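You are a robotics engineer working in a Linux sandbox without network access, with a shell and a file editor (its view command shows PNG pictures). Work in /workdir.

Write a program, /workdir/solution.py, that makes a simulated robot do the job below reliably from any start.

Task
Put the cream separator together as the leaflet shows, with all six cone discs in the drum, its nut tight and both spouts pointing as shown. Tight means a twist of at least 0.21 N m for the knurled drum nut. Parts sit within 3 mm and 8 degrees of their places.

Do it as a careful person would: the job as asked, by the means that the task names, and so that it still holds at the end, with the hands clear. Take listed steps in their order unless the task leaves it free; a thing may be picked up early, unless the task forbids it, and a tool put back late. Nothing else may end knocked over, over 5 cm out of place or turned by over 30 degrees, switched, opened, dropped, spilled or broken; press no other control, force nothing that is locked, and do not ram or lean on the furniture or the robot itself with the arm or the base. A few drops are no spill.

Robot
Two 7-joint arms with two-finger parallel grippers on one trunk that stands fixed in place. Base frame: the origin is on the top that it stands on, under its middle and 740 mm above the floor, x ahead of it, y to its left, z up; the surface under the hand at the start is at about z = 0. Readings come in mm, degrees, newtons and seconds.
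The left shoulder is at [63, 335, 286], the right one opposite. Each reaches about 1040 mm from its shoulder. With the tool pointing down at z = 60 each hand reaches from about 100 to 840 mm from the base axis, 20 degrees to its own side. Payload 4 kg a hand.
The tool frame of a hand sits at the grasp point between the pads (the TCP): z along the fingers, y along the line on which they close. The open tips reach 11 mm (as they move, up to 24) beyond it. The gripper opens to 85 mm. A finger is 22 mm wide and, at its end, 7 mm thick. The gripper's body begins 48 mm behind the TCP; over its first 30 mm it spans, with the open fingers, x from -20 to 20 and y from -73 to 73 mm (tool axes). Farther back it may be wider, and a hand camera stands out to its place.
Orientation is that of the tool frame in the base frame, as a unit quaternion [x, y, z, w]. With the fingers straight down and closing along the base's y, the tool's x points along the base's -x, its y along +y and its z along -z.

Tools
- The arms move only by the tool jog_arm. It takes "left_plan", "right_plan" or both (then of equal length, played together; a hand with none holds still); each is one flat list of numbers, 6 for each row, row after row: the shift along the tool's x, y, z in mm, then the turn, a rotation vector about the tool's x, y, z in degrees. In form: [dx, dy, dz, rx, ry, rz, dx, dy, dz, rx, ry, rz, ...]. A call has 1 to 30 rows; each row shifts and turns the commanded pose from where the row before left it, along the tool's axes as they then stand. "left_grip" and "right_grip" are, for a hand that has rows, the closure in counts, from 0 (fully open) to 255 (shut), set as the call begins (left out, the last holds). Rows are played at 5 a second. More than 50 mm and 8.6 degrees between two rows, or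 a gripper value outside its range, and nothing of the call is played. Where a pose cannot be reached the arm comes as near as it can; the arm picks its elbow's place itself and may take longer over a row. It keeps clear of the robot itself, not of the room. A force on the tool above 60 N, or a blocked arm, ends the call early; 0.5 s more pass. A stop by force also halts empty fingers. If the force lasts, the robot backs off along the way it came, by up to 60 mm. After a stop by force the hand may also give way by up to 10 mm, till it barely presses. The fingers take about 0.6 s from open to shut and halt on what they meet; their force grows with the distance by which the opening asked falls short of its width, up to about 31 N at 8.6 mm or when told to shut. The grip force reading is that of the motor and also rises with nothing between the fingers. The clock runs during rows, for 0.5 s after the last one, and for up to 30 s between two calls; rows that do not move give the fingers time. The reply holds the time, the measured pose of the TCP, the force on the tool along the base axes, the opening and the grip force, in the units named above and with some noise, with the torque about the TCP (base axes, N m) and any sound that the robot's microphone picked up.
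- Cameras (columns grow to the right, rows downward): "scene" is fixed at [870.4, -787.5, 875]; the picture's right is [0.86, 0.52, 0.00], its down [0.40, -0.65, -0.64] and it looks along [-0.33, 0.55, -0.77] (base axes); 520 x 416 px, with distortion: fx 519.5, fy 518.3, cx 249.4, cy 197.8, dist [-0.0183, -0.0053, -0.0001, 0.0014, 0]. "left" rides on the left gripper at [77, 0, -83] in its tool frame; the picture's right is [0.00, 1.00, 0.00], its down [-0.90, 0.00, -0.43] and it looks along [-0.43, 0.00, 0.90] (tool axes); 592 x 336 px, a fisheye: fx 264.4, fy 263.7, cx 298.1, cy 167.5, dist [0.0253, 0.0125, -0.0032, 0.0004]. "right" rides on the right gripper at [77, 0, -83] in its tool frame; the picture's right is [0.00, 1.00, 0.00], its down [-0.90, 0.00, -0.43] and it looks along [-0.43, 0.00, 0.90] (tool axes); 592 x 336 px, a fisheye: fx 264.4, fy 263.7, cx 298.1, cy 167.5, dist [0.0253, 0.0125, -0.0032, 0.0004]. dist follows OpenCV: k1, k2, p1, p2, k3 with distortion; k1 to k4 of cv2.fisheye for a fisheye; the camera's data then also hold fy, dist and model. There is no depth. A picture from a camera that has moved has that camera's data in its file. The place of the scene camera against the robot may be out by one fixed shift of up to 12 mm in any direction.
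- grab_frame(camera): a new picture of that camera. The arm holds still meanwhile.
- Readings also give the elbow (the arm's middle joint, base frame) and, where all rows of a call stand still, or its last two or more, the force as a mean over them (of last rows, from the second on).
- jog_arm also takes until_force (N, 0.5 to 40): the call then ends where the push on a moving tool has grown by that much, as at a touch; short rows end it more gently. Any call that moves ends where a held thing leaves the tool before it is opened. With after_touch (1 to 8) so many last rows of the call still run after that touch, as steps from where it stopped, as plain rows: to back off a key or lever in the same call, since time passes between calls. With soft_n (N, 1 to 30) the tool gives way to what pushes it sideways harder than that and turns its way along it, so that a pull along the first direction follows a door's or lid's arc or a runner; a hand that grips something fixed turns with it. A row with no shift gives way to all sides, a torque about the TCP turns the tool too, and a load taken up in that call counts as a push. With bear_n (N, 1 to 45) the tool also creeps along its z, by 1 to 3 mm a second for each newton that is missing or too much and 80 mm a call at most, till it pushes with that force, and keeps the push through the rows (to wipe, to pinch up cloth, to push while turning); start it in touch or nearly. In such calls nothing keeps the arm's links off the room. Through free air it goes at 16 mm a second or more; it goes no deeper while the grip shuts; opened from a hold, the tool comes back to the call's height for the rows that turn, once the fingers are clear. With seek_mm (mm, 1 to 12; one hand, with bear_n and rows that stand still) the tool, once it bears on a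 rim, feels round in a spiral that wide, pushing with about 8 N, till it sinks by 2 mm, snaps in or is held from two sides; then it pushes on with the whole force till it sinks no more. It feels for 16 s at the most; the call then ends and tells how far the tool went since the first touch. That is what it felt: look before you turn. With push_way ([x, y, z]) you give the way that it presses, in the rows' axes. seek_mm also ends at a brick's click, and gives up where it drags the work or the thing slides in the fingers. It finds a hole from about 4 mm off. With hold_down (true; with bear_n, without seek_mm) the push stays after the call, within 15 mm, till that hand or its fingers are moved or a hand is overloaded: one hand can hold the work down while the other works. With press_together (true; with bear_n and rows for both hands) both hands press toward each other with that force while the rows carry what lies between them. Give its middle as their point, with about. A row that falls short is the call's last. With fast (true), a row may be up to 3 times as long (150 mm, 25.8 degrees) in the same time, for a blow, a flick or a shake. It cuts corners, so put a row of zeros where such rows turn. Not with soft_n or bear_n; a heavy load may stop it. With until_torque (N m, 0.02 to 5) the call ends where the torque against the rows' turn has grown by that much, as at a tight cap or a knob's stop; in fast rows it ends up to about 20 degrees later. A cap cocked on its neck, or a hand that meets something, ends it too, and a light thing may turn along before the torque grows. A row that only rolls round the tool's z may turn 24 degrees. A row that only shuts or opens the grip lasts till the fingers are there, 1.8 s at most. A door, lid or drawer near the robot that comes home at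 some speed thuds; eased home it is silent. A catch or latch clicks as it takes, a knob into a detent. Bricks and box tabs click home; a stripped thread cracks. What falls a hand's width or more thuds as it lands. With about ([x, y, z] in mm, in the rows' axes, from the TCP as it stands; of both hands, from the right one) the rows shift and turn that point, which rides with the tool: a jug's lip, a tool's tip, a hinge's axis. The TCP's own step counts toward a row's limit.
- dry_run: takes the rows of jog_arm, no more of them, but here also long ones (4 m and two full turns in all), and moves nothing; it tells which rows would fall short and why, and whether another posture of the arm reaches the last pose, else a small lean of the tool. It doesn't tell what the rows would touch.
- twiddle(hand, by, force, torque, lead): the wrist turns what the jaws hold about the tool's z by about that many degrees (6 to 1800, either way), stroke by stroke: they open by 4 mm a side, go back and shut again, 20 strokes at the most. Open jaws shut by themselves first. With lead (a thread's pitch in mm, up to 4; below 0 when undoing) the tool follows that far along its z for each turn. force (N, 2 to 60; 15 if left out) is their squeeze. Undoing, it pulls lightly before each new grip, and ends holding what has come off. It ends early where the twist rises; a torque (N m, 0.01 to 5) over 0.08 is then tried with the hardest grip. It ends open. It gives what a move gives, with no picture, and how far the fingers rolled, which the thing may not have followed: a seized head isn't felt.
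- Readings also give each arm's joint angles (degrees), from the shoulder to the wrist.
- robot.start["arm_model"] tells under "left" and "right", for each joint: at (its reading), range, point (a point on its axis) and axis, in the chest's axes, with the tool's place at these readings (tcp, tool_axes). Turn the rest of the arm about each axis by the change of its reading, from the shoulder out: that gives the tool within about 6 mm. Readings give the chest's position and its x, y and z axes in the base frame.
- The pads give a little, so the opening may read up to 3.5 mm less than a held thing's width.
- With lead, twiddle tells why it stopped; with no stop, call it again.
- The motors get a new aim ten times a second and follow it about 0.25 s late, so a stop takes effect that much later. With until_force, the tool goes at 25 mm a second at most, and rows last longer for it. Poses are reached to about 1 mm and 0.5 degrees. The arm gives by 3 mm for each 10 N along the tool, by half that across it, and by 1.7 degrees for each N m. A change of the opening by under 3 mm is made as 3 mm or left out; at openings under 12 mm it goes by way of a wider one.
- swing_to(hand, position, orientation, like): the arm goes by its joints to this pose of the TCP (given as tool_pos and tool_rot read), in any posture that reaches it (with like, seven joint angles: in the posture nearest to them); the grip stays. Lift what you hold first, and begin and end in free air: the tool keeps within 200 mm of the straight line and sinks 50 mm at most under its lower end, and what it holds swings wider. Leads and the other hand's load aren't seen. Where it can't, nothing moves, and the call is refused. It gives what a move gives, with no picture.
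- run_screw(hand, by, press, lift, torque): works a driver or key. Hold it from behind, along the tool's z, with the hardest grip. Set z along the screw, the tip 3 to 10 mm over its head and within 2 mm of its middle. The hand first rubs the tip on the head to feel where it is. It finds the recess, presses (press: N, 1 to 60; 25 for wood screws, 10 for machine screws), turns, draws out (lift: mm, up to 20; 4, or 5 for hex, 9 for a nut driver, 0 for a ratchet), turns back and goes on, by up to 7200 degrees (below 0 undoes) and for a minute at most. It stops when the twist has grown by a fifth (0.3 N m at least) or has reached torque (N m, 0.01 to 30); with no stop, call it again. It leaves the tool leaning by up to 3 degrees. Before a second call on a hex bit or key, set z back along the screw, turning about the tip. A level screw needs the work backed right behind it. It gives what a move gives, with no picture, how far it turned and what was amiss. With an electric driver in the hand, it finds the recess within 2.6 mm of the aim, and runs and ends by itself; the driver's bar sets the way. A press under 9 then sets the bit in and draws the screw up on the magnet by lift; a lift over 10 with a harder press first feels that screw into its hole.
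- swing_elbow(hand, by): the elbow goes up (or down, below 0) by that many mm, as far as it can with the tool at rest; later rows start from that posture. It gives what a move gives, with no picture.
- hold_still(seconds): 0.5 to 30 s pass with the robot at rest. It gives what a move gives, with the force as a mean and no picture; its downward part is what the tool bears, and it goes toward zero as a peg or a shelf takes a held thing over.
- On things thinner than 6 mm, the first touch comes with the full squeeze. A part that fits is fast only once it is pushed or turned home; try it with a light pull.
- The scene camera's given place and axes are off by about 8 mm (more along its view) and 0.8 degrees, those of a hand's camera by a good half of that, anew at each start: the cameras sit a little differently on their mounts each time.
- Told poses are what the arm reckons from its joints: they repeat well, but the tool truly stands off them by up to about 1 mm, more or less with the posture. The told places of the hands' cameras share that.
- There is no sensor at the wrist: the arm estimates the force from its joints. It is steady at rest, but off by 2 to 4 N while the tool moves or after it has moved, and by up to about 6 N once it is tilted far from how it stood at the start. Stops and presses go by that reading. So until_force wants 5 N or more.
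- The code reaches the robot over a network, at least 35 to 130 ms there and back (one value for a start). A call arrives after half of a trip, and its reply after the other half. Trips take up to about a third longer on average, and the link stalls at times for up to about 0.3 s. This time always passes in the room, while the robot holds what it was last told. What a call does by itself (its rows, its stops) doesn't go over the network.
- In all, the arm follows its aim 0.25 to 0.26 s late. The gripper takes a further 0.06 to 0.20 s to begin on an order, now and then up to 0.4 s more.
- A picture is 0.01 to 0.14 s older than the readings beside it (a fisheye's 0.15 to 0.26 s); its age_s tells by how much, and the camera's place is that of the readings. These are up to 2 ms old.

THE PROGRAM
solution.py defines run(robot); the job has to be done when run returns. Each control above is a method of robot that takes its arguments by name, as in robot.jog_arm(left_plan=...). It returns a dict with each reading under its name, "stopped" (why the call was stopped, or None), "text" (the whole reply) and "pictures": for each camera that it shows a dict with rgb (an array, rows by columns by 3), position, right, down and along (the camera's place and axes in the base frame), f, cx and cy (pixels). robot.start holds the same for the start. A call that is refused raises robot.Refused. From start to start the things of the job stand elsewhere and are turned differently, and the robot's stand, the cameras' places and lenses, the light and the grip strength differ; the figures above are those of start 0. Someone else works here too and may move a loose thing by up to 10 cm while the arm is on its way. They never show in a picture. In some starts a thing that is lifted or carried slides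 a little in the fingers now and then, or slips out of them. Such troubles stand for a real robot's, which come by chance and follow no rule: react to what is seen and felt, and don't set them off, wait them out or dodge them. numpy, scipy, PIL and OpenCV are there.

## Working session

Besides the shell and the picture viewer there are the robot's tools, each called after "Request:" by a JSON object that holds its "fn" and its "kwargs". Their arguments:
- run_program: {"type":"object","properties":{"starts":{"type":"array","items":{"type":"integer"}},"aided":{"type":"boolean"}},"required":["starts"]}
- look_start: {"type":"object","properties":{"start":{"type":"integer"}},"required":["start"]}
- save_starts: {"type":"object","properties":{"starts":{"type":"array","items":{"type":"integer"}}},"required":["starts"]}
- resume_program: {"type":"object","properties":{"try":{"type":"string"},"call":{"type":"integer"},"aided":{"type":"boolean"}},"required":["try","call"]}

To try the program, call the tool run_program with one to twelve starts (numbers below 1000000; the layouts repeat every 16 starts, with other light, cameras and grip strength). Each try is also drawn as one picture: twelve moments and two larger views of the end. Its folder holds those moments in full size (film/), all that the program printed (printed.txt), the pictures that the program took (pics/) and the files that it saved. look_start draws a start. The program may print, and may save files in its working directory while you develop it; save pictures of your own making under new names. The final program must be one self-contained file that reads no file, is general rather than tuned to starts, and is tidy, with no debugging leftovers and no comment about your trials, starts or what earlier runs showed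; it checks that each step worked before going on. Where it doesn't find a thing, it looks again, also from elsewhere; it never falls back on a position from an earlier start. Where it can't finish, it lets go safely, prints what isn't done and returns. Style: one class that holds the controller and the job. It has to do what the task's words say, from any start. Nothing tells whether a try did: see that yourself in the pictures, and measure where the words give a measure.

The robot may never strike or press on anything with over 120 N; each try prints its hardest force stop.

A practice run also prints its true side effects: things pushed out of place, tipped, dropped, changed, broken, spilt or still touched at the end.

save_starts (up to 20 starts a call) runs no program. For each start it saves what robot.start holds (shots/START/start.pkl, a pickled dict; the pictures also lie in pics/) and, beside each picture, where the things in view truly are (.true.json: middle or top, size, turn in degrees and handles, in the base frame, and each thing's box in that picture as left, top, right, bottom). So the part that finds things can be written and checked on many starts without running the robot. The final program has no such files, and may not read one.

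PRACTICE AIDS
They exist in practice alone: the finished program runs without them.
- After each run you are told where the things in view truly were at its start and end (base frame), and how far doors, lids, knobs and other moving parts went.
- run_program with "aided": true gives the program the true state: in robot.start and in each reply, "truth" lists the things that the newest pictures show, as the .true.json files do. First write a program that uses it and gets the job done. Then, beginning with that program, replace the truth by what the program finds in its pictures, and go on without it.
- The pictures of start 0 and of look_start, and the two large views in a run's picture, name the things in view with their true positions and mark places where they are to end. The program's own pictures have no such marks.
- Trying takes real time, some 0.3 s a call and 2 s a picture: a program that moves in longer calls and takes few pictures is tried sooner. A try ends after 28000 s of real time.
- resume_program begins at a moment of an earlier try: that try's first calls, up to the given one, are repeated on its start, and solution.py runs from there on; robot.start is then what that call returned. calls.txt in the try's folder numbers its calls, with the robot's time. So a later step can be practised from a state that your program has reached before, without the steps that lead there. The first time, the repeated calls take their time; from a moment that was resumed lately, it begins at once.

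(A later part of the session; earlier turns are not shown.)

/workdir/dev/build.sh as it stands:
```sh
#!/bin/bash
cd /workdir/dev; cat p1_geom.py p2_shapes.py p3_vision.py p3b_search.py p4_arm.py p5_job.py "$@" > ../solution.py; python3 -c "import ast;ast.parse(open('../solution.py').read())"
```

View /workdir/v/a.png

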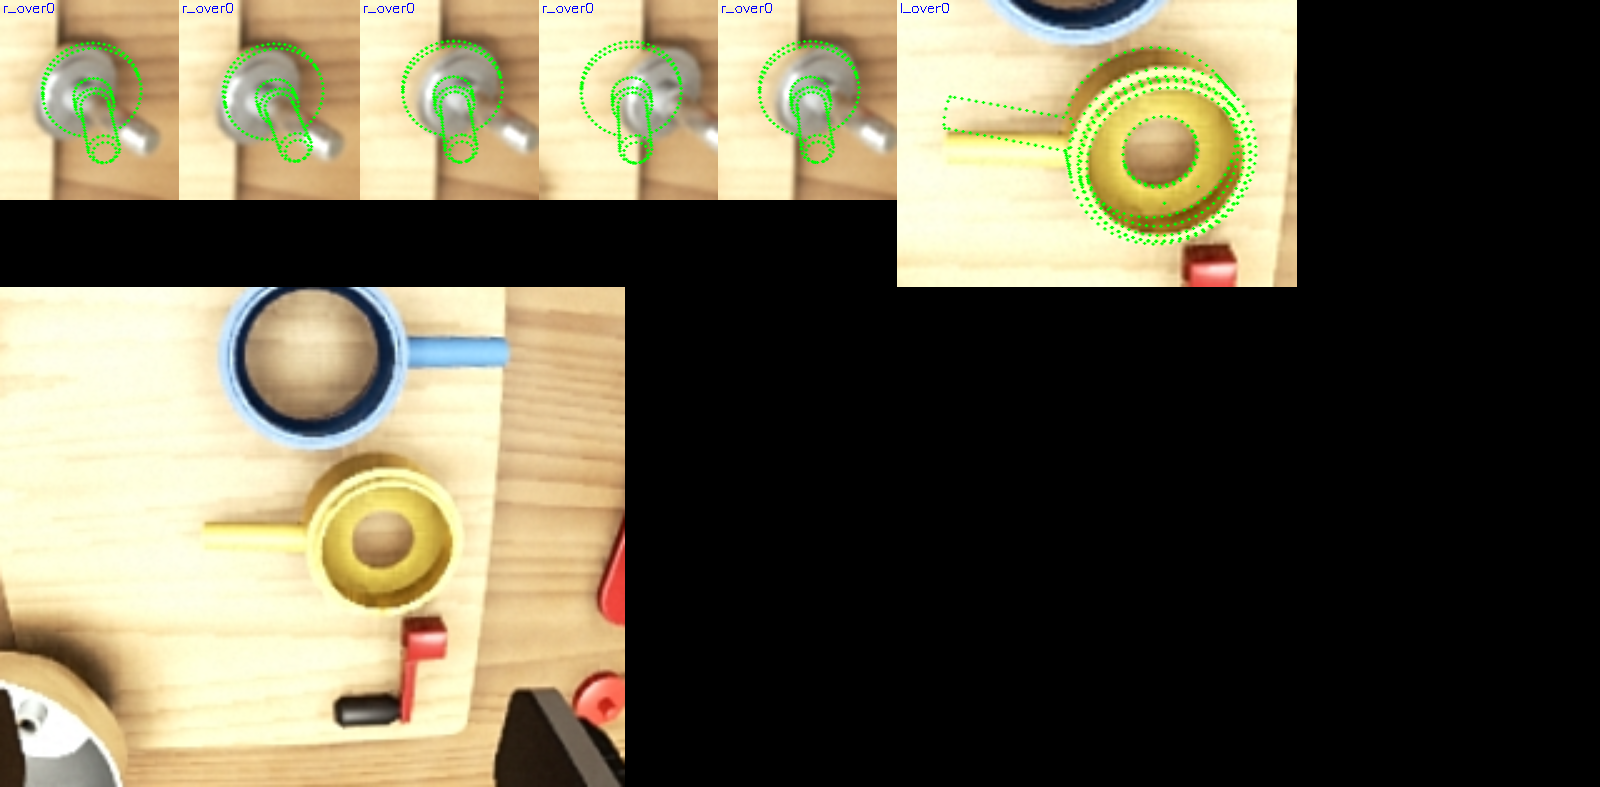

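```bash
cd /workdir/dev; wc -l *.py build.sh; cat p1_geom.py p2_shapes.py
```

```text
    78 base.py
    38 cam.py
    13 e1.py
    18 e10.py
    18 e11.py
    25 e12.py
     7 e13.py
    31 e14.py
    41 e15.py
     9 e16.py
     9 e17.py
    11 e2.py
    52 e3.py
    38 e4.py
    27 e5.py
    21 e6.py
    20 e7.py
     8 e8.py
    24 e9.py
    57 fitgeo.py
    19 g_crank.py
    20 g_drum.py
    23 g_left.py
    16 g_plinth.py
    22 g_rest.py
    22 g_stand.py
    20 lab.py
    29 mock.py
    11 mont.py
    65 offcal.py
     6 ov.py
   218 p1_geom.py
    75 p2_shapes.py
   177 p3_vision.py
   165 p3b_search.py
    64 p4_arm.py
   287 p5_job.py
     8 pc.py
    35 prof.py
    28 pv.py
    12 sv.py
    14 t1.py
    14 t10.py
    10 t2.py
    17 t3.py
    20 t4.py
    19 t5.py
     7 t6.py
    12 t7.py
    36 t8.py
    12 t9.py
    50 x_base.py
    77 x_debug.py
     2 build.sh
  2157 total
"""Assembles the cream separator from its loose parts, in the leaflet's order.

Every part is described as a few solids. The hand cameras find a part by matching the outline
of those solids to the edges in their pictures: on the table, in the hand and in its place.
Lengths are in mm, angles in degrees, poses are 4 x 4 matrices in the base frame.
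"""
import functools
from types import SimpleNamespace

import cv2
import numpy as np
from scipy.spatial.transform import Rotation

X, Y, Z = np.eye(3)


# ---------------------------------------------------------------------------------- geometry

def unit(v):
    return v / (np.linalg.norm(v, axis=-1, keepdims=True) + 1e-12)


def wrap(angle):
    return (angle + 180) % 360 - 180


def heading(angle):
    return np.array([np.cos(np.radians(angle)), np.sin(np.radians(angle)), 0.0])


def bearing(v):
    return np.degrees(np.arctan2(v[1], v[0]))


def angle_between(a, b):
    return np.degrees(np.arctan2(np.linalg.norm(np.cross(a, b)), np.dot(a, b)))


def shift(*offset):
    pose = np.eye(4)
    pose[:3, 3] = np.ravel(offset)
    return pose


def turn(vector, about=(0, 0, 0)):
    """The turn by a rotation vector about a point."""
    pose = np.eye(4)
    pose[:3, :3] = Rotation.from_rotvec(np.array(vector, float), degrees=True).as_matrix()
    pose[:3, 3] = about - pose[:3, :3] @ about
    return pose


def rotation_vector(pose):
    return Rotation.from_matrix(pose[:3, :3]).as_rotvec(degrees=True)


def swing(a, b):
    """The rotation vector of the shortest turn that takes direction a to direction b."""
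    normal = np.cross(a, b)
    if np.linalg.norm(normal) < 1e-9:
        normal = np.cross(a, X if abs(a[0]) < 0.9 else Y)
    return unit(normal) * angle_between(a, b)


def inverse(pose):
    return np.linalg.inv(pose)


def apply(pose, points):
    return np.asarray(points, float) @ pose[:3, :3].T + pose[:3, 3]


def tilt_of(pose):
    return angle_between(pose[:3, 2], Z)


def grid(*ranges):
    """All offsets within these (extent, step) ranges along x, y and z."""
    axes = [np.arange(-(extent // step), extent // step + 1) * step for extent, step in ranges]
    return np.stack(np.meshgrid(*axes), -1).reshape(-1, 3).astype(float)


def pointing_down(yaw):
    """The tool's attitude with the fingers down and the camera on the side of that bearing."""
    return turn(Z * yaw) @ turn(X * 180)


# ---------------------------------------------------------------------------------- solids

def solid(paint, profile, core=(0, 0), at=(0, 0, 0), axis=Z):
    """A closed profile of (radius, height) points, swept round an axis or round a rectangle."""
    profile, core = np.array(profile, float), np.array(core, float)
    pose = shift(at) @ turn(swing(Z, unit(np.array(axis, float))))
    radius = profile[:, 0].max()
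    per_quarter = int(np.clip(radius / 2, 2, 16))
    spine, outward = [], []
    for quarter in range(4):
        corner, after = (core * np.sign(heading(90 * q + 45)[:2]) for q in (quarter, quarter + 1))
        straight = int(np.ceil(np.linalg.norm(after - corner) / 4))
        for k in range(per_quarter):
            spine.append(corner)
            outward.append(heading(90 * (quarter + k / per_quarter)))
        for k in range(straight + bool(straight)):
            spine.append(corner + (after - corner) * k / straight)
            outward.append(heading(90 * (quarter + 1)))
    spine, outward = np.pad(spine, ((0, 0), (0, 1))), np.array(outward)

    def sweep(radius_height):
        r, z = np.array(radius_height).T[:, :, None, None]
        return r * outward + z * Z

    sides = np.roll(profile, -1, axis=0) - profile
    normals = unit(sides)[:, ::-1] * (1, -1)
    before = np.roll(normals, 1, axis=0)
    sharp = ((normals * before).sum(1) < 0.9) & (profile[:, 0] > 0)
    skin = [(start + side * (k + 0.5) / n, normal)
            for start, side, normal in zip(profile, sides, normals)
            for n in [int(np.ceil(np.linalg.norm(side) / 3.5))] for k in range(n)
            if start[0] + abs(side[0]) > 0]
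    skin_points, skin_normals = np.array(skin).transpose(1, 0, 2)

    lid = grid((core[0], 3), (core[1], 3), (0, 1)) + Z * profile[:, 1].max()
    cloud = (spine + sweep(skin_points)).reshape(-1, 3)
    low = profile[:, 1].min() - 1
    section = np.zeros((int(4 * (np.ptp(profile[:, 1]) + 2)) + 1, int(4 * radius) + 6), np.uint8)
    cv2.fillPoly(section, [np.round((profile - (0, low)) * 4).astype(np.int32)], 1)
    section = cv2.erode(section, np.ones((5, 5), np.uint8), borderType=cv2.BORDER_REPLICATE)
    return SimpleNamespace(
        paint=paint, pose=pose, profile=profile, core=core, low=low, section=section.astype(bool),
        middle=apply(pose, Z * (low + 1 + np.ptp(profile[:, 1]) / 2)),
        size=np.hypot(radius + np.hypot(*core), np.ptp(profile[:, 1]) / 2),
        creases=spine + sweep(profile[sharp]), along=np.cross(Z, outward),
        faces=np.array([sweep(before[sharp]), sweep(normals[sharp])]),
        evenly=np.arange(len(spine)) % np.clip(radius // profile[sharp, :1], 1, 4) == 0,
        skin=spine + sweep(skin_points), normals=sweep(skin_normals),
        uphill=sweep(skin_normals[:, ::-1] * (-1, 1)),
        cloud=np.vstack([cloud, (spine + sweep(profile)).reshape(-1, 3), lid[:len(lid) * core.any()]]))


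def rod(paint, radius, low, high, **where):
    return solid(paint, [(0, low), (radius, low), (radius, high), (0, high)], **where)


def block(paint, half_x, half_y, low, high, rounding=0.8, **where):
    return rod(paint, rounding, low, high, core=(half_x - rounding, half_y - rounding), **where)


def inside(piece, points):
    """Which points, in the solid's own frame, lie within it."""
    across = np.maximum(np.abs(points[..., :2]) - piece.core, 0)
    rows = np.clip((points[..., 2] - piece.low) * 4 + 0.5, 0, len(piece.section) - 1)
    columns = np.minimum(np.hypot(across[..., 0], across[..., 1]) * 4 + 0.5,
                         piece.section.shape[1] - 1)
    return piece.section[rows.astype(int), columns.astype(int)]


def hidden(points, eye, bodies):
    """Which points lie behind one of the bodies, each a shape and its pose, seen from the eye."""
    covered = np.zeros(len(points), bool)
    rays = unit(eye - points)
    for shape, pose in bodies:
        for piece in shape:
            offset = apply(pose, piece.middle) - points
            abreast = (offset * rays).sum(1)
            half_chord = np.sqrt(np.maximum(piece.size ** 2 - (offset ** 2).sum(1) + abreast ** 2, 0))
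            near = np.flatnonzero((half_chord > 0) & (abreast + half_chord > 1) & ~covered)
            if len(near):
                steps = np.linspace(np.maximum(abreast - half_chord, 1)[near],
                                    (abreast + half_chord)[near], int(piece.size) + 8).T
                march = points[near, None] + steps[..., None] * rays[near, None]
                covered[near] = inside(piece, apply(inverse(pose @ piece.pose), march)).any(1)
    return covered


def outline(shape, pose, eye, others=()):
    """Points and directions of the creases and silhouettes that the eye sees of a shape."""
    points, directions = [], []
    for piece in shape:
        frame = pose @ piece.pose
        local = apply(inverse(frame), eye)
        sight = local - piece.creases
        facing = ((sight * piece.faces).sum(3) > 0).any(0) & piece.evenly
        found = [piece.creases[facing]]
        along = [np.broadcast_to(piece.along, piece.creases.shape)[facing]]
        side = ((local - piece.skin) * piece.normals).sum(2)
        ring, k = np.nonzero(side * np.roll(side, -1, axis=1) < 0)
        after = (k + 1) % side.shape[1]
        share = (side[ring, k] / (side[ring, k] - side[ring, after]))[:, None]
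        found.append(piece.skin[ring, k] * (1 - share) + piece.skin[ring, after] * share)
        along.append(piece.uphill[ring, k])
        points.append(apply(frame, np.vstack(found)))
        directions.append(np.vstack(along) @ frame[:3, :3].T)
    points, directions = np.vstack(points), np.vstack(directions)
    seen = ~hidden(points, eye, [(shape, pose), *others])
    return points[seen], directions[seen]


def merged(bodies):
    """Several bodies as one shape."""
    return [SimpleNamespace(**{**vars(piece), 'pose': pose @ piece.pose, 'middle': apply(pose, piece.middle)})
            for shape, pose in bodies for piece in shape]


def skin_of(shape):
    return np.vstack([apply(piece.pose, piece.cloud) for piece in shape])


def raised(pose, height):
    return shift(Z * height) @ pose


def surface(piece, pose, count):
    """About so many points on a solid's surface, with their normals."""
    frame = pose @ piece.pose
    points, normals = piece.skin.reshape(-1, 3), piece.normals.reshape(-1, 3)
    chosen = np.random.default_rng(0).permutation(len(points))[:count]
    return apply(frame, points[chosen]), normals[chosen] @ frame[:3, :3].T


# ---------------------------------------------------------------------------------- the parts

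def cup(paint, height, floor=()):
    """The wall that both spouts and the float chamber share: a skirt below and a lip on top."""
    return solid(paint, [(40.3, 0), (43.7, 0), (43.7, height - 6), (39.7, height - 6),
                         (39.7, height - 1), (39.2, height - 0.4), (36.2, height - 0.4),
                         (36.2, height - 10), (40.3, height - 10), *floor])


def pipe(paint, height):
    return rod(paint, 7.9, 0, 59.5, at=(42, 0, height), axis=(1, 0, -0.18))


PLINTH, HOLDER = (-40, 0, 22), (-120, 85, 10)
PEGS = [(x, y, 21) for x in (120, 40) for y in (-85, 0, 85)]
SHAPES = {
    'stand': [block('red', 59.5, 74.8, 2.5, 10, rounding=24),
              solid('red', [(0, 10), (44.7, 10), (35.5, 22), (33.5, 28), (32.5, 38), (32.5, 93.6),
                            (46, 93.6), (46, 99.6), (39.6, 99.6), (39.6, 104.4), (37.5, 106.5),
                            (0, 106.5)]),
              rod('pale', 9.1, 106.5, 111.7), block('pale', 3.8, 3.8, 111.7, 123.3),
              rod('red', 16, 28, 50, at=(0, 0, 74.4), axis=X),
              block('pale', 4.3, 4.3, 50, 81.8, at=(0, 0, 74.4), axis=X)],
    'crank': [block('red', 10.5, 10.5, 0, 24.7, rounding=1.3),
              block('red', 25.6, 6.8, 17, 24.8, at=(36.2, 0, 0)),
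              solid('black', [(0, 24.8), (6.6, 24.8), (10.7, 31.5), (10.7, 63.8), (6.7, 69),
                              (0, 69)], at=(54, 0, 0))],
    'drum bottom': [solid('pale', [(0, 0), (15, 0), (15, 8), (29, 8), (29, 16), (11, 18),
                                   (11, 31.5), (8, 31.5), (8, 79.7), (6, 83), (0, 83)])],
    'sealing ring': [solid('black', [(24, 0), (29, 0), (29, 4), (24, 4)])],
    'cone disc': [solid('pale', [(22, 0), (24, 0), (24, 1.8), (12.6, 16), (8.6, 16), (8.6, 13.5),
                                  (11, 13.5)])],
    'drum hood': [solid('pale', [(26, 0), (29.1, 0), (29.1, 28.8), (15.6, 45.3), (15.6, 49.2),
                                  (8.6, 49.2), (8.6, 45), (12, 45), (26, 27)])],
    'drum nut': [solid('yellow', [(8.3, 0), (14.1, 0), (14.1, 12), (8.3, 12)])],
    'skim milk spout': [cup('blue', 68), pipe('blue', 43.6)],
    'cream spout': [cup('yellow', 42, [(40.3, 14), (17.9, 27), (17.9, 25), (40.3, 12)]),
                    pipe('yellow', 20)],
    'float chamber': [cup('pale', 42, [(40.3, 11.7), (26.9, 11.7), (26.9, 16.7), (23, 16.7),
                                        (23, 11.7), (0, 11.7), (0, 9), (40.3, 9)])],
    'float': [solid('red', [(0, 0), (19, 0), (22, 2.6), (22, 10.8), (5.7, 12.4), (5.7, 27),
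                            (4.5, 28), (0, 28)])],
    'milk tank': [solid('pale', [(40.3, 0), (43.6, 0), (43.6, 8.6), (66.5, 43.5), (70.3, 53),
                                  (74, 85), (70.6, 85), (67.2, 54), (63.5, 44.5), (42.1, 11.7),
                                  (0, 11.7), (0, 9), (40.3, 9)]),
                  solid('pale', [(5.8, 11.7), (10, 11.7), (10, 29), (5.8, 29)])],
    'tap': [solid('black', [(0, 74.7), (7, 74.7), (10.8, 77.7), (10.8, 90.8), (8.8, 92.8),
                            (0, 92.8)]),
            rod('pale', 4.7, 0, 74.7)],
    'rack': [block('wood', 160, 125, 0, 10, rounding=12), rod('wood', 26.2, -12, 0, at=PLINTH),
             rod('wood', 14.2, 0, 22, at=HOLDER),
             *(solid('wood', [(0, -11), (14, -11), (14, 0), (7.5, 0), (7.5, 23), (0, 23)], at=peg)
               for peg in PEGS)],
    'tray': [block('wood', 165, 155, 0, 10, rounding=12)],
    'leaflet': [block('pale', 160, 210, -1, 0, at=(-93, 0, 131), axis=(131, 0, 93))],
}
SHAPES['full rack'] = merged([
    (SHAPES['rack'], np.eye(4)), (SHAPES['sealing ring'], shift(PLINTH)), (SHAPES['tap'], shift(HOLDER)),
    *((SHAPES['cone disc'], shift(peg)) for peg in PEGS)])


def tip_reach(opening):
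    """How far the fingertips stand beyond the tool's centre point at this opening."""
    return np.sqrt(57.15 ** 2 - (opening / 2 - 5) ** 2) - 32.5


PAD = block('black', 11, 3.35, -36.4, 0, rounding=0.3)
KNUCKLE = block('black', 20, 18, -70, -27)


def fingers(tool, opening, piece=PAD):
    """Both pads, or both knuckles, as bodies."""
    aside = opening / 2 + piece.core[1] + piece.profile[1, 0] + (0.3 if piece is PAD else 2)
    return [([piece], tool @ shift(0, side * aside, tip_reach(opening))) for side in (-1, 1)]
```

```bash
cd /workdir/dev; cat p3_vision.py p3b_search.py
```

```text
# ---------------------------------------------------------------------------------- pictures

def project(view, points):
    local = apply(inverse(view.pose), points)
    k = view.distortion
    if view.fisheye:
        radius = np.hypot(local[..., 0], local[..., 1]) + 1e-9
        angle = np.arctan2(radius, local[..., 2])
        scale = angle * np.polyval([*k[::-1], 1], np.minimum(angle, 1.5) ** 2) / radius
    else:
        scale = 1 / np.maximum(local[..., 2], 1)
        squared = np.minimum((local[..., :2] ** 2).sum(-1) * scale ** 2, 1)
        scale = scale * np.polyval([k[4], k[1], k[0], 1], squared)
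    return local[..., :2] * scale[..., None] * view.focal + view.centre


def in_picture(view, pixels, margin=3):
    rows, columns = view.image.shape[:2]
    within = ((pixels >= margin) & (pixels < (columns - margin, rows - margin))).all(-1)
    return within & (np.linalg.norm(pixels - view.centre, axis=-1) < 290 - margin)


def sample(image, pixels):
    """The image's values at an array of pixels with two leading dimensions."""
    return cv2.remap(image, pixels.astype(np.float32), None, cv2.INTER_LINEAR,
                     borderMode=cv2.BORDER_REPLICATE)


def edge_strength(view, pixels, normals):
    """How clear an edge runs across the normals at these pixels: its contrast and 0 to 1."""
    gx, gy = (sample(gradient, pixels) for gradient in view.gradients)
    nx, ny = normals[:, None, :1], normals[:, None, 1:]
    across = np.linalg.norm(gx * nx + gy * ny, axis=2)
    excess = np.maximum(across - np.linalg.norm(gx * ny - gy * nx, axis=2), 0) ** 2
    return across, excess / (excess + 6 ** 2)


def traced(view, shape, pose, others=()):
    """The visible outline: its points, their pixels, and the outline's normals in the picture."""
    points, directions = outline(shape, pose, view.pose[:3, 3], [*others, *view.hand_bodies])
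    pixels = project(view, points)
    tangents = project(view, points + directions * 0.5) - pixels
    keep = in_picture(view, pixels)
    return points[keep], pixels[keep], unit(tangents[keep])[:, ::-1] * (1, -1)


def edges_near(view, shape, pose, reach, others=()):
    """For each outline point, the edges within reach pixels to either side of it."""
    points, pixels, normals = traced(view, shape, pose, others)
    if not len(points):
        return None
    steps = np.arange(-reach - 0.5, reach + 0.6, 0.5)
    contrast, strength = edge_strength(view, pixels[:, None] + steps[:, None] * normals[:, None],
                                       normals)
    left, middle, right = contrast[:, :-2], contrast[:, 1:-1], contrast[:, 2:]
    peak = (middle > left) & (middle >= right)
    offsets = steps[1:-1] + peak * 0.25 * (right - left) / np.maximum(2 * middle - left - right, 1e-6)
    moved = project(view, points[:, None] + 0.1 * np.eye(3)) - pixels[:, None]
    return SimpleNamespace(points=points, offsets=offsets, strength=strength[:, 1:-1] * peak,
                           slope=10 * (moved * normals[:, None]).sum(2))


def motion_rows(edges, frame):
    """How each point's offset follows a small shift along a frame's axes and a turn about them."""
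    turning = np.radians(np.cross(edges.points - frame[:3, 3], edges.slope))
    return np.hstack([edges.slope @ frame[:3, :3], turning @ frame[:3, :3]])


def motion(step):
    return shift(step[:3]) @ turn(step[3:6])


def align(rows, edges, reach, spread, wanted):
    """The step that lays the outline on its edges, drawn toward wanted within spread."""
    offsets = np.vstack([e.offsets for e in edges])
    strength = np.vstack([e.strength for e in edges])
    prior = np.diag(1 / np.square(spread))
    step = np.zeros(rows.shape[1])
    for width in np.geomspace(max(reach / 2, 0.7), 0.7, 8):
        miss = offsets - (rows @ step)[:, None]
        weights = strength * np.exp(-0.5 * (miss / width) ** 2)
        total = weights.sum(1)
        aim = (weights * offsets).sum(1) / (total + 1e-9)
        weighted = rows.T * total / (total + 0.3) / (2 + width) ** 2
        step = np.linalg.solve(weighted @ rows + prior, weighted @ aim + prior @ wanted)
    support = (strength * np.exp(-0.5 * (offsets - (rows @ step)[:, None]) ** 2 / 0.8 ** 2)).max(1)
    return step, support


def refine(views, shape, pose, spread, others=(), reaches=(5, 3, 2), frame=None):
    """The pose that fits the views best, and the share of its outline that lies on edges.

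    spread tells how far it is likely to be off: along the frame's x, y, z and about them.
    """
    frame = shift(apply(pose, shape[0].middle)) if frame is None else frame
    within, moved, score = inverse(frame) @ pose, np.zeros(6), 0.0
    for reach in reaches:
        edges = [e for e in (edges_near(v, shape, pose, reach, others) for v in views) if e]
        if sum(len(e.points) for e in edges) < 15:
            return pose, 0.0
        rows = np.vstack([motion_rows(e, frame @ shift(moved[:3])) for e in edges])
        step, support = align(rows, edges, reach, spread, -moved)
        moved += step
        pose, score = frame @ motion(moved) @ within, support.mean()
    return pose, score


def slide(views, shape, pose, offsets, others=()):
    """How well the outline lies on edges when it is shifted by each of the offsets."""
    total, count = np.zeros(len(offsets)), 0
    for view in views:
        points, _, normals = traced(view, shape, pose, others)
        every = max(1, len(points) // 120)
        points, normals = points[::every], normals[::every]
        if len(points):
            pixels = project(view, points[:, None] + offsets)
            total += (edge_strength(view, pixels, normals)[1] * in_picture(view, pixels)).sum(0)
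            count += len(points)
    return total / max(count, 30)


CAMERA_PITCH = 25.5
MOUNT = shift(77, 0, -83) @ turn(-Y * CAMERA_PITCH) @ turn(Z * 90)


def make_view(picture, camera_pose, tool=None, opening=85):
    image = cv2.GaussianBlur(picture['rgb'].astype(np.float32), (0, 0), 0.7)
    return SimpleNamespace(
        wood=np.median(tones(image[60:190:4, 120:470:4]), axis=(0, 1)),
        image=image, pose=camera_pose, tool=tool, opening=opening,
        gradients=[cv2.Sobel(image, -1, dx, 1 - dx, scale=1 / 8) for dx in (1, 0)],
        focal=np.array([picture['f'], picture['fy']]), centre=np.array([picture['cx'], picture['cy']]),
        distortion=np.array(picture['dist']), fisheye=picture['model'] == 'fisheye',
        hand_bodies=[] if tool is None else fingers(tool, opening) + fingers(tool, opening, KNUCKLE))


def told_pose(picture):
    pose = shift(picture['position'])
    axes = np.array([picture['right'], picture['down'], picture['along']]).T
    pose[:3, :3] = Rotation.from_matrix(axes).as_matrix()
    return pose



def without_hand(view):
    return SimpleNamespace(**{**vars(view), 'hand_bodies': []})


def mount_from_pads(views):
    """The hand camera's mount, roughly: the finger pads are at known places in the tool."""
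    offsets = grid((9, 0.75), (9, 0.75), (20, 2))
    scores = sum(slide([without_hand(view)], *pad, offsets @ view.pose[:3, :3].T)
                 for view in views for pad in fingers(view.tool, view.opening))
    return MOUNT @ shift(-offsets[scores.argmax()])


def calibrate(views, stand, mount):
    """The hand camera's mount and the stand's pose, from views at several wrist angles."""
    spread = (3, 3, 6, 0.35, 0.35, 0.2, 20, 20, 0.3, 0.03, 0.03, 10)
    height = stand[2, 3]
    for reach in (5, 3, 2, 2):
        rows, edges = [], []
        for view in views:
            view.pose = view.tool @ mount
            sights = [(without_hand(view), *pad, 0) for pad in fingers(view.tool, view.opening)]
            for source, shape, pose, loose in [*sights, (view, SHAPES['stand'], stand, 1)]:
                found = edges_near(source, shape, pose, reach)
                if found:
                    edges.append(found)
                    rows.append(np.hstack([-motion_rows(found, view.pose),
                                           loose * motion_rows(found, stand)]))
        off = inverse(mount) @ MOUNT
        wanted = np.r_[off[:3, 3], rotation_vector(off), 0, 0, height - stand[2, 3], 0, 0, 0]
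        step, support = align(np.vstack(rows), edges, reach, spread, wanted)
        mount, stand = mount @ motion(step[:6]), stand @ motion(step[6:])
    return mount, stand, support.mean()

# ---------------------------------------------------------------------------------- searching

DIRECTIONS = 8
PAINTS = ('red', 'blue', 'yellow', 'black', 'pale')
CELL, MAP_CORNER, MAP_SIZE = 2, np.array([130, -760]), (340, 710)


def cells_of(points):
    return tuple(np.clip((points[:, :2] - MAP_CORNER) / CELL + 0.5, 0,
                         np.subtract(MAP_SIZE, 1)).astype(int).T)


def height_map(bodies, margin):
    """The height of the bodies over the table top, each grown sideways by the margin."""
    heights = np.zeros(MAP_SIZE, np.float32)
    for shape, pose in bodies:
        points = apply(pose, skin_of(shape))
        np.maximum.at(heights, cells_of(points), points[:, 2])
    size = 2 * round(margin / CELL) + 1
    return cv2.dilate(heights, cv2.getStructuringElement(cv2.MORPH_ELLIPSE, (size, size)))


def headroom(heights, tool, points):
    """How far the points, which ride with the tool, stay above everything beneath them."""
    points = apply(tool, points)
    return (points[:, 2] - heights[cells_of(points)]).min()


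def tones(image):
    """Redness, blueness and brightness on a scale that the exposure only shifts."""
    red, green, blue = np.moveaxis(np.log(image + 8), -1, 0)
    return np.stack([red - green, blue - green, (red + green + blue) / 3], -1)


def paint_shares(view, colours):
    """How much these colours look like each of the paints, against the wood round them."""
    red, blue, bright = np.moveaxis(tones(colours) - view.wood, -1, 0)
    shares = [np.minimum(red - 0.08, blue + red + 0.05 - 0.15) / 0.15,
              np.minimum(blue - 0.15, -red - 0.1) / 0.1,
              np.minimum((-blue - 0.08) / 0.15, (0.15 - red) / 0.1),
              np.minimum((-bright - 0.45) / 0.4, (0.4 - np.abs(red)) / 0.2),
              np.minimum(blue - 0.04, 0.02 - red) / 0.07 * (bright > -0.1) * (red > -0.2)]
    return np.clip(shares, 0, 1)


def hand_mask(view):
    """Which pixels show the room rather than the camera's own hand."""
    mask = np.ones(view.image.shape[:2], np.uint8)
    for shape, pose in view.hand_bodies:
        pixels = project(view, apply(pose, skin_of(shape))).astype(np.int32)
        cv2.fillConvexPoly(mask, cv2.convexHull(pixels), 0)
    return cv2.erode(mask, np.ones((15, 15), np.uint8))


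def layers_of(views):
    """A function that gives, for a height, maps of the edges and paints that would lie there."""
    xs, ys = (corner + CELL * np.arange(size) for corner, size in zip(MAP_CORNER, MAP_SIZE))
    masks = [hand_mask(view) for view in views]
    angles = np.arange(DIRECTIONS)[:, None, None] * np.float32(2 * np.pi / DIRECTIONS)

    @functools.cache
    def layer(height):
        total = np.zeros((DIRECTIONS + len(PAINTS), len(xs), len(ys)), np.float32)
        weights = np.full(total.shape[1:], 0.01, np.float32)
        for view, mask in zip(views, masks):
            near = slice(*np.searchsorted(ys, view.pose[1, 3] + np.array([-330, 330])))
            if near.stop - near.start < 3:
                continue
            points = np.stack(np.meshgrid(xs, ys[near], [height], indexing='ij'), -1)[:, :, 0]
            pixels = project(view, points)
            weight = unit(view.pose[:3, 3] - points)[..., 2] ** 4
            weight *= in_picture(view, pixels) * sample(mask, pixels)
            plan = sample(view.image, pixels)
            gx, gy = (cv2.Sobel(plan, -1, 1 - k, k, scale=1 / 8) for k in (1, 0))
            xx, yy, xy = ((a * b).sum(2) for a, b in ((gx, gx), (gy, gy), (gx, gy)))
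            across = np.sqrt(np.abs((xx + yy) / 2 + (xx - yy) / 2 * np.cos(angles) + xy * np.sin(angles)))
            excess = np.maximum(across - np.roll(across, DIRECTIONS // 2, axis=0), 0) ** 2
            edges = [e - cv2.blur(e, (11, 11)) for e in excess / (excess + 8 ** 2)]
            total[:, :, near] += weight * np.concatenate([edges, paint_shares(view, plan)])
            weights[:, near] += weight
        return (total / weights * 100).astype(np.int8)

    return layer


def painted(shape, pose, eye, others=()):
    """Points on a shape's coloured faces that the eye sees, and the numbers of their paints."""
    points, paints = [np.zeros((0, 3))], []
    for piece in shape:
        if piece.paint in PAINTS:
            spots, normals = surface(piece, pose, 150)
            spots = spots[(unit(eye - spots) * normals).sum(1) > 0.3]
            points.append(spots[~hidden(spots, eye, [(shape, pose), *others])][:25])
            paints += [PAINTS.index(piece.paint)] * len(points[-1])
    return np.vstack(points), np.array(paints, int)


def candidates(layer, shape, attitudes, free, count=4):
    """The likeliest poses of a shape in the free cells of the map.

    Each attitude is a pose at the origin and the yaws by which it is tried.
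    """
    rows, columns = MAP_SIZE
    best, which, poses = np.full(MAP_SIZE, -1, np.float32), np.zeros(MAP_SIZE, int), []
    for rest, yaws in attitudes:
        eye = apply(rest, shape[0].middle) + 3000 * Z
        edges, directions = (
            np.vstack([a[::len(a) // 70 + 1] for a in arrays])
            for arrays in zip(*(outline([piece], rest, eye, [(shape, rest)]) for piece in shape)))
        spots, paints = painted(shape, rest, eye)
        for yaw in yaws:
            normals = np.round((bearing(directions.T) + yaw + 90) / 180 * DIRECTIONS).astype(int)
            score = np.zeros(MAP_SIZE, np.float32)
            for points, maps, weight in ((edges, normals % DIRECTIONS, 1),
                                         (spots, paints + DIRECTIONS, 0.2)):
                total = np.zeros(MAP_SIZE, np.int16)
                cells = np.round(apply(turn(Z * yaw), points) / (CELL, CELL, 5)).astype(int)
                for (i, j, level), k in zip(cells, maps):
                    part = layer(5 * level)[k, max(i, 0):rows + min(i, 0), max(j, 0):columns + min(j, 0)]
                    total[max(-i, 0):rows - max(i, 0), max(-j, 0):columns - max(j, 0)] += part
                score += total * np.float32(weight / max(len(points), 1))
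            which[score > best] = len(poses)
            best = np.maximum(best, score)
            poses.append(turn(Z * yaw) @ rest)
    best[~free] = -1
    for _ in range(count):
        row, column = (int(c) for c in np.unravel_index(best.argmax(), MAP_SIZE))
        yield shift(*(MAP_CORNER + (row * CELL, column * CELL)), 0) @ poses[which[row, column]]
        cv2.circle(best, (column, row), 6, -1, -1)


def paint_match(views, shape, pose, others=()):
    """The share of a shape's coloured faces that show their paint in the views."""
    shares = []
    for view in views:
        points, paints = painted(shape, pose, view.pose[:3, 3], [*others, *view.hand_bodies])
        pixels = project(view, points)
        seen = in_picture(view, pixels)
        if seen.any():
            colours = sample(view.image, pixels[None, seen])[0]
            shares += list(paint_shares(view, colours)[paints[seen], np.arange(seen.sum())])
    return np.mean(shares) if shares else 0.0


def rests(shape, pose, ground):
    """The ways in which a shape can rest about there: level, or tipped over a board's edge."""
    skin = skin_of(shape)
    pivot = apply(pose, skin.mean(0))
    up = np.round(pose[2, :3] * 0.72)
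    level = turn(swing(pose[:3, :3] @ up, Z), pivot) @ pose if np.abs(up).sum() == 1 else pose

    def lowered(attitude):
        return raised(attitude, -headroom(ground, attitude, skin))

    found = [(lowered(level), False)]
    points = apply(found[0][0], skin)
    borne = points[:, 2] < ground[cells_of(points)] + 6
    if points[:, 2].min() > 0.5 and not ground[cells_of(points)].all():
        away = unit((pivot - points[borne].mean(0)) * (1, 1, 0))
        for tilt in range(2, 40, 2):
            tipped = lowered(turn(np.cross(Z, away) * tilt, pivot) @ level)
            if apply(tipped, skin)[:, 2].min() < 0.5:
                return [*found, (tipped, True)]
    return found
```

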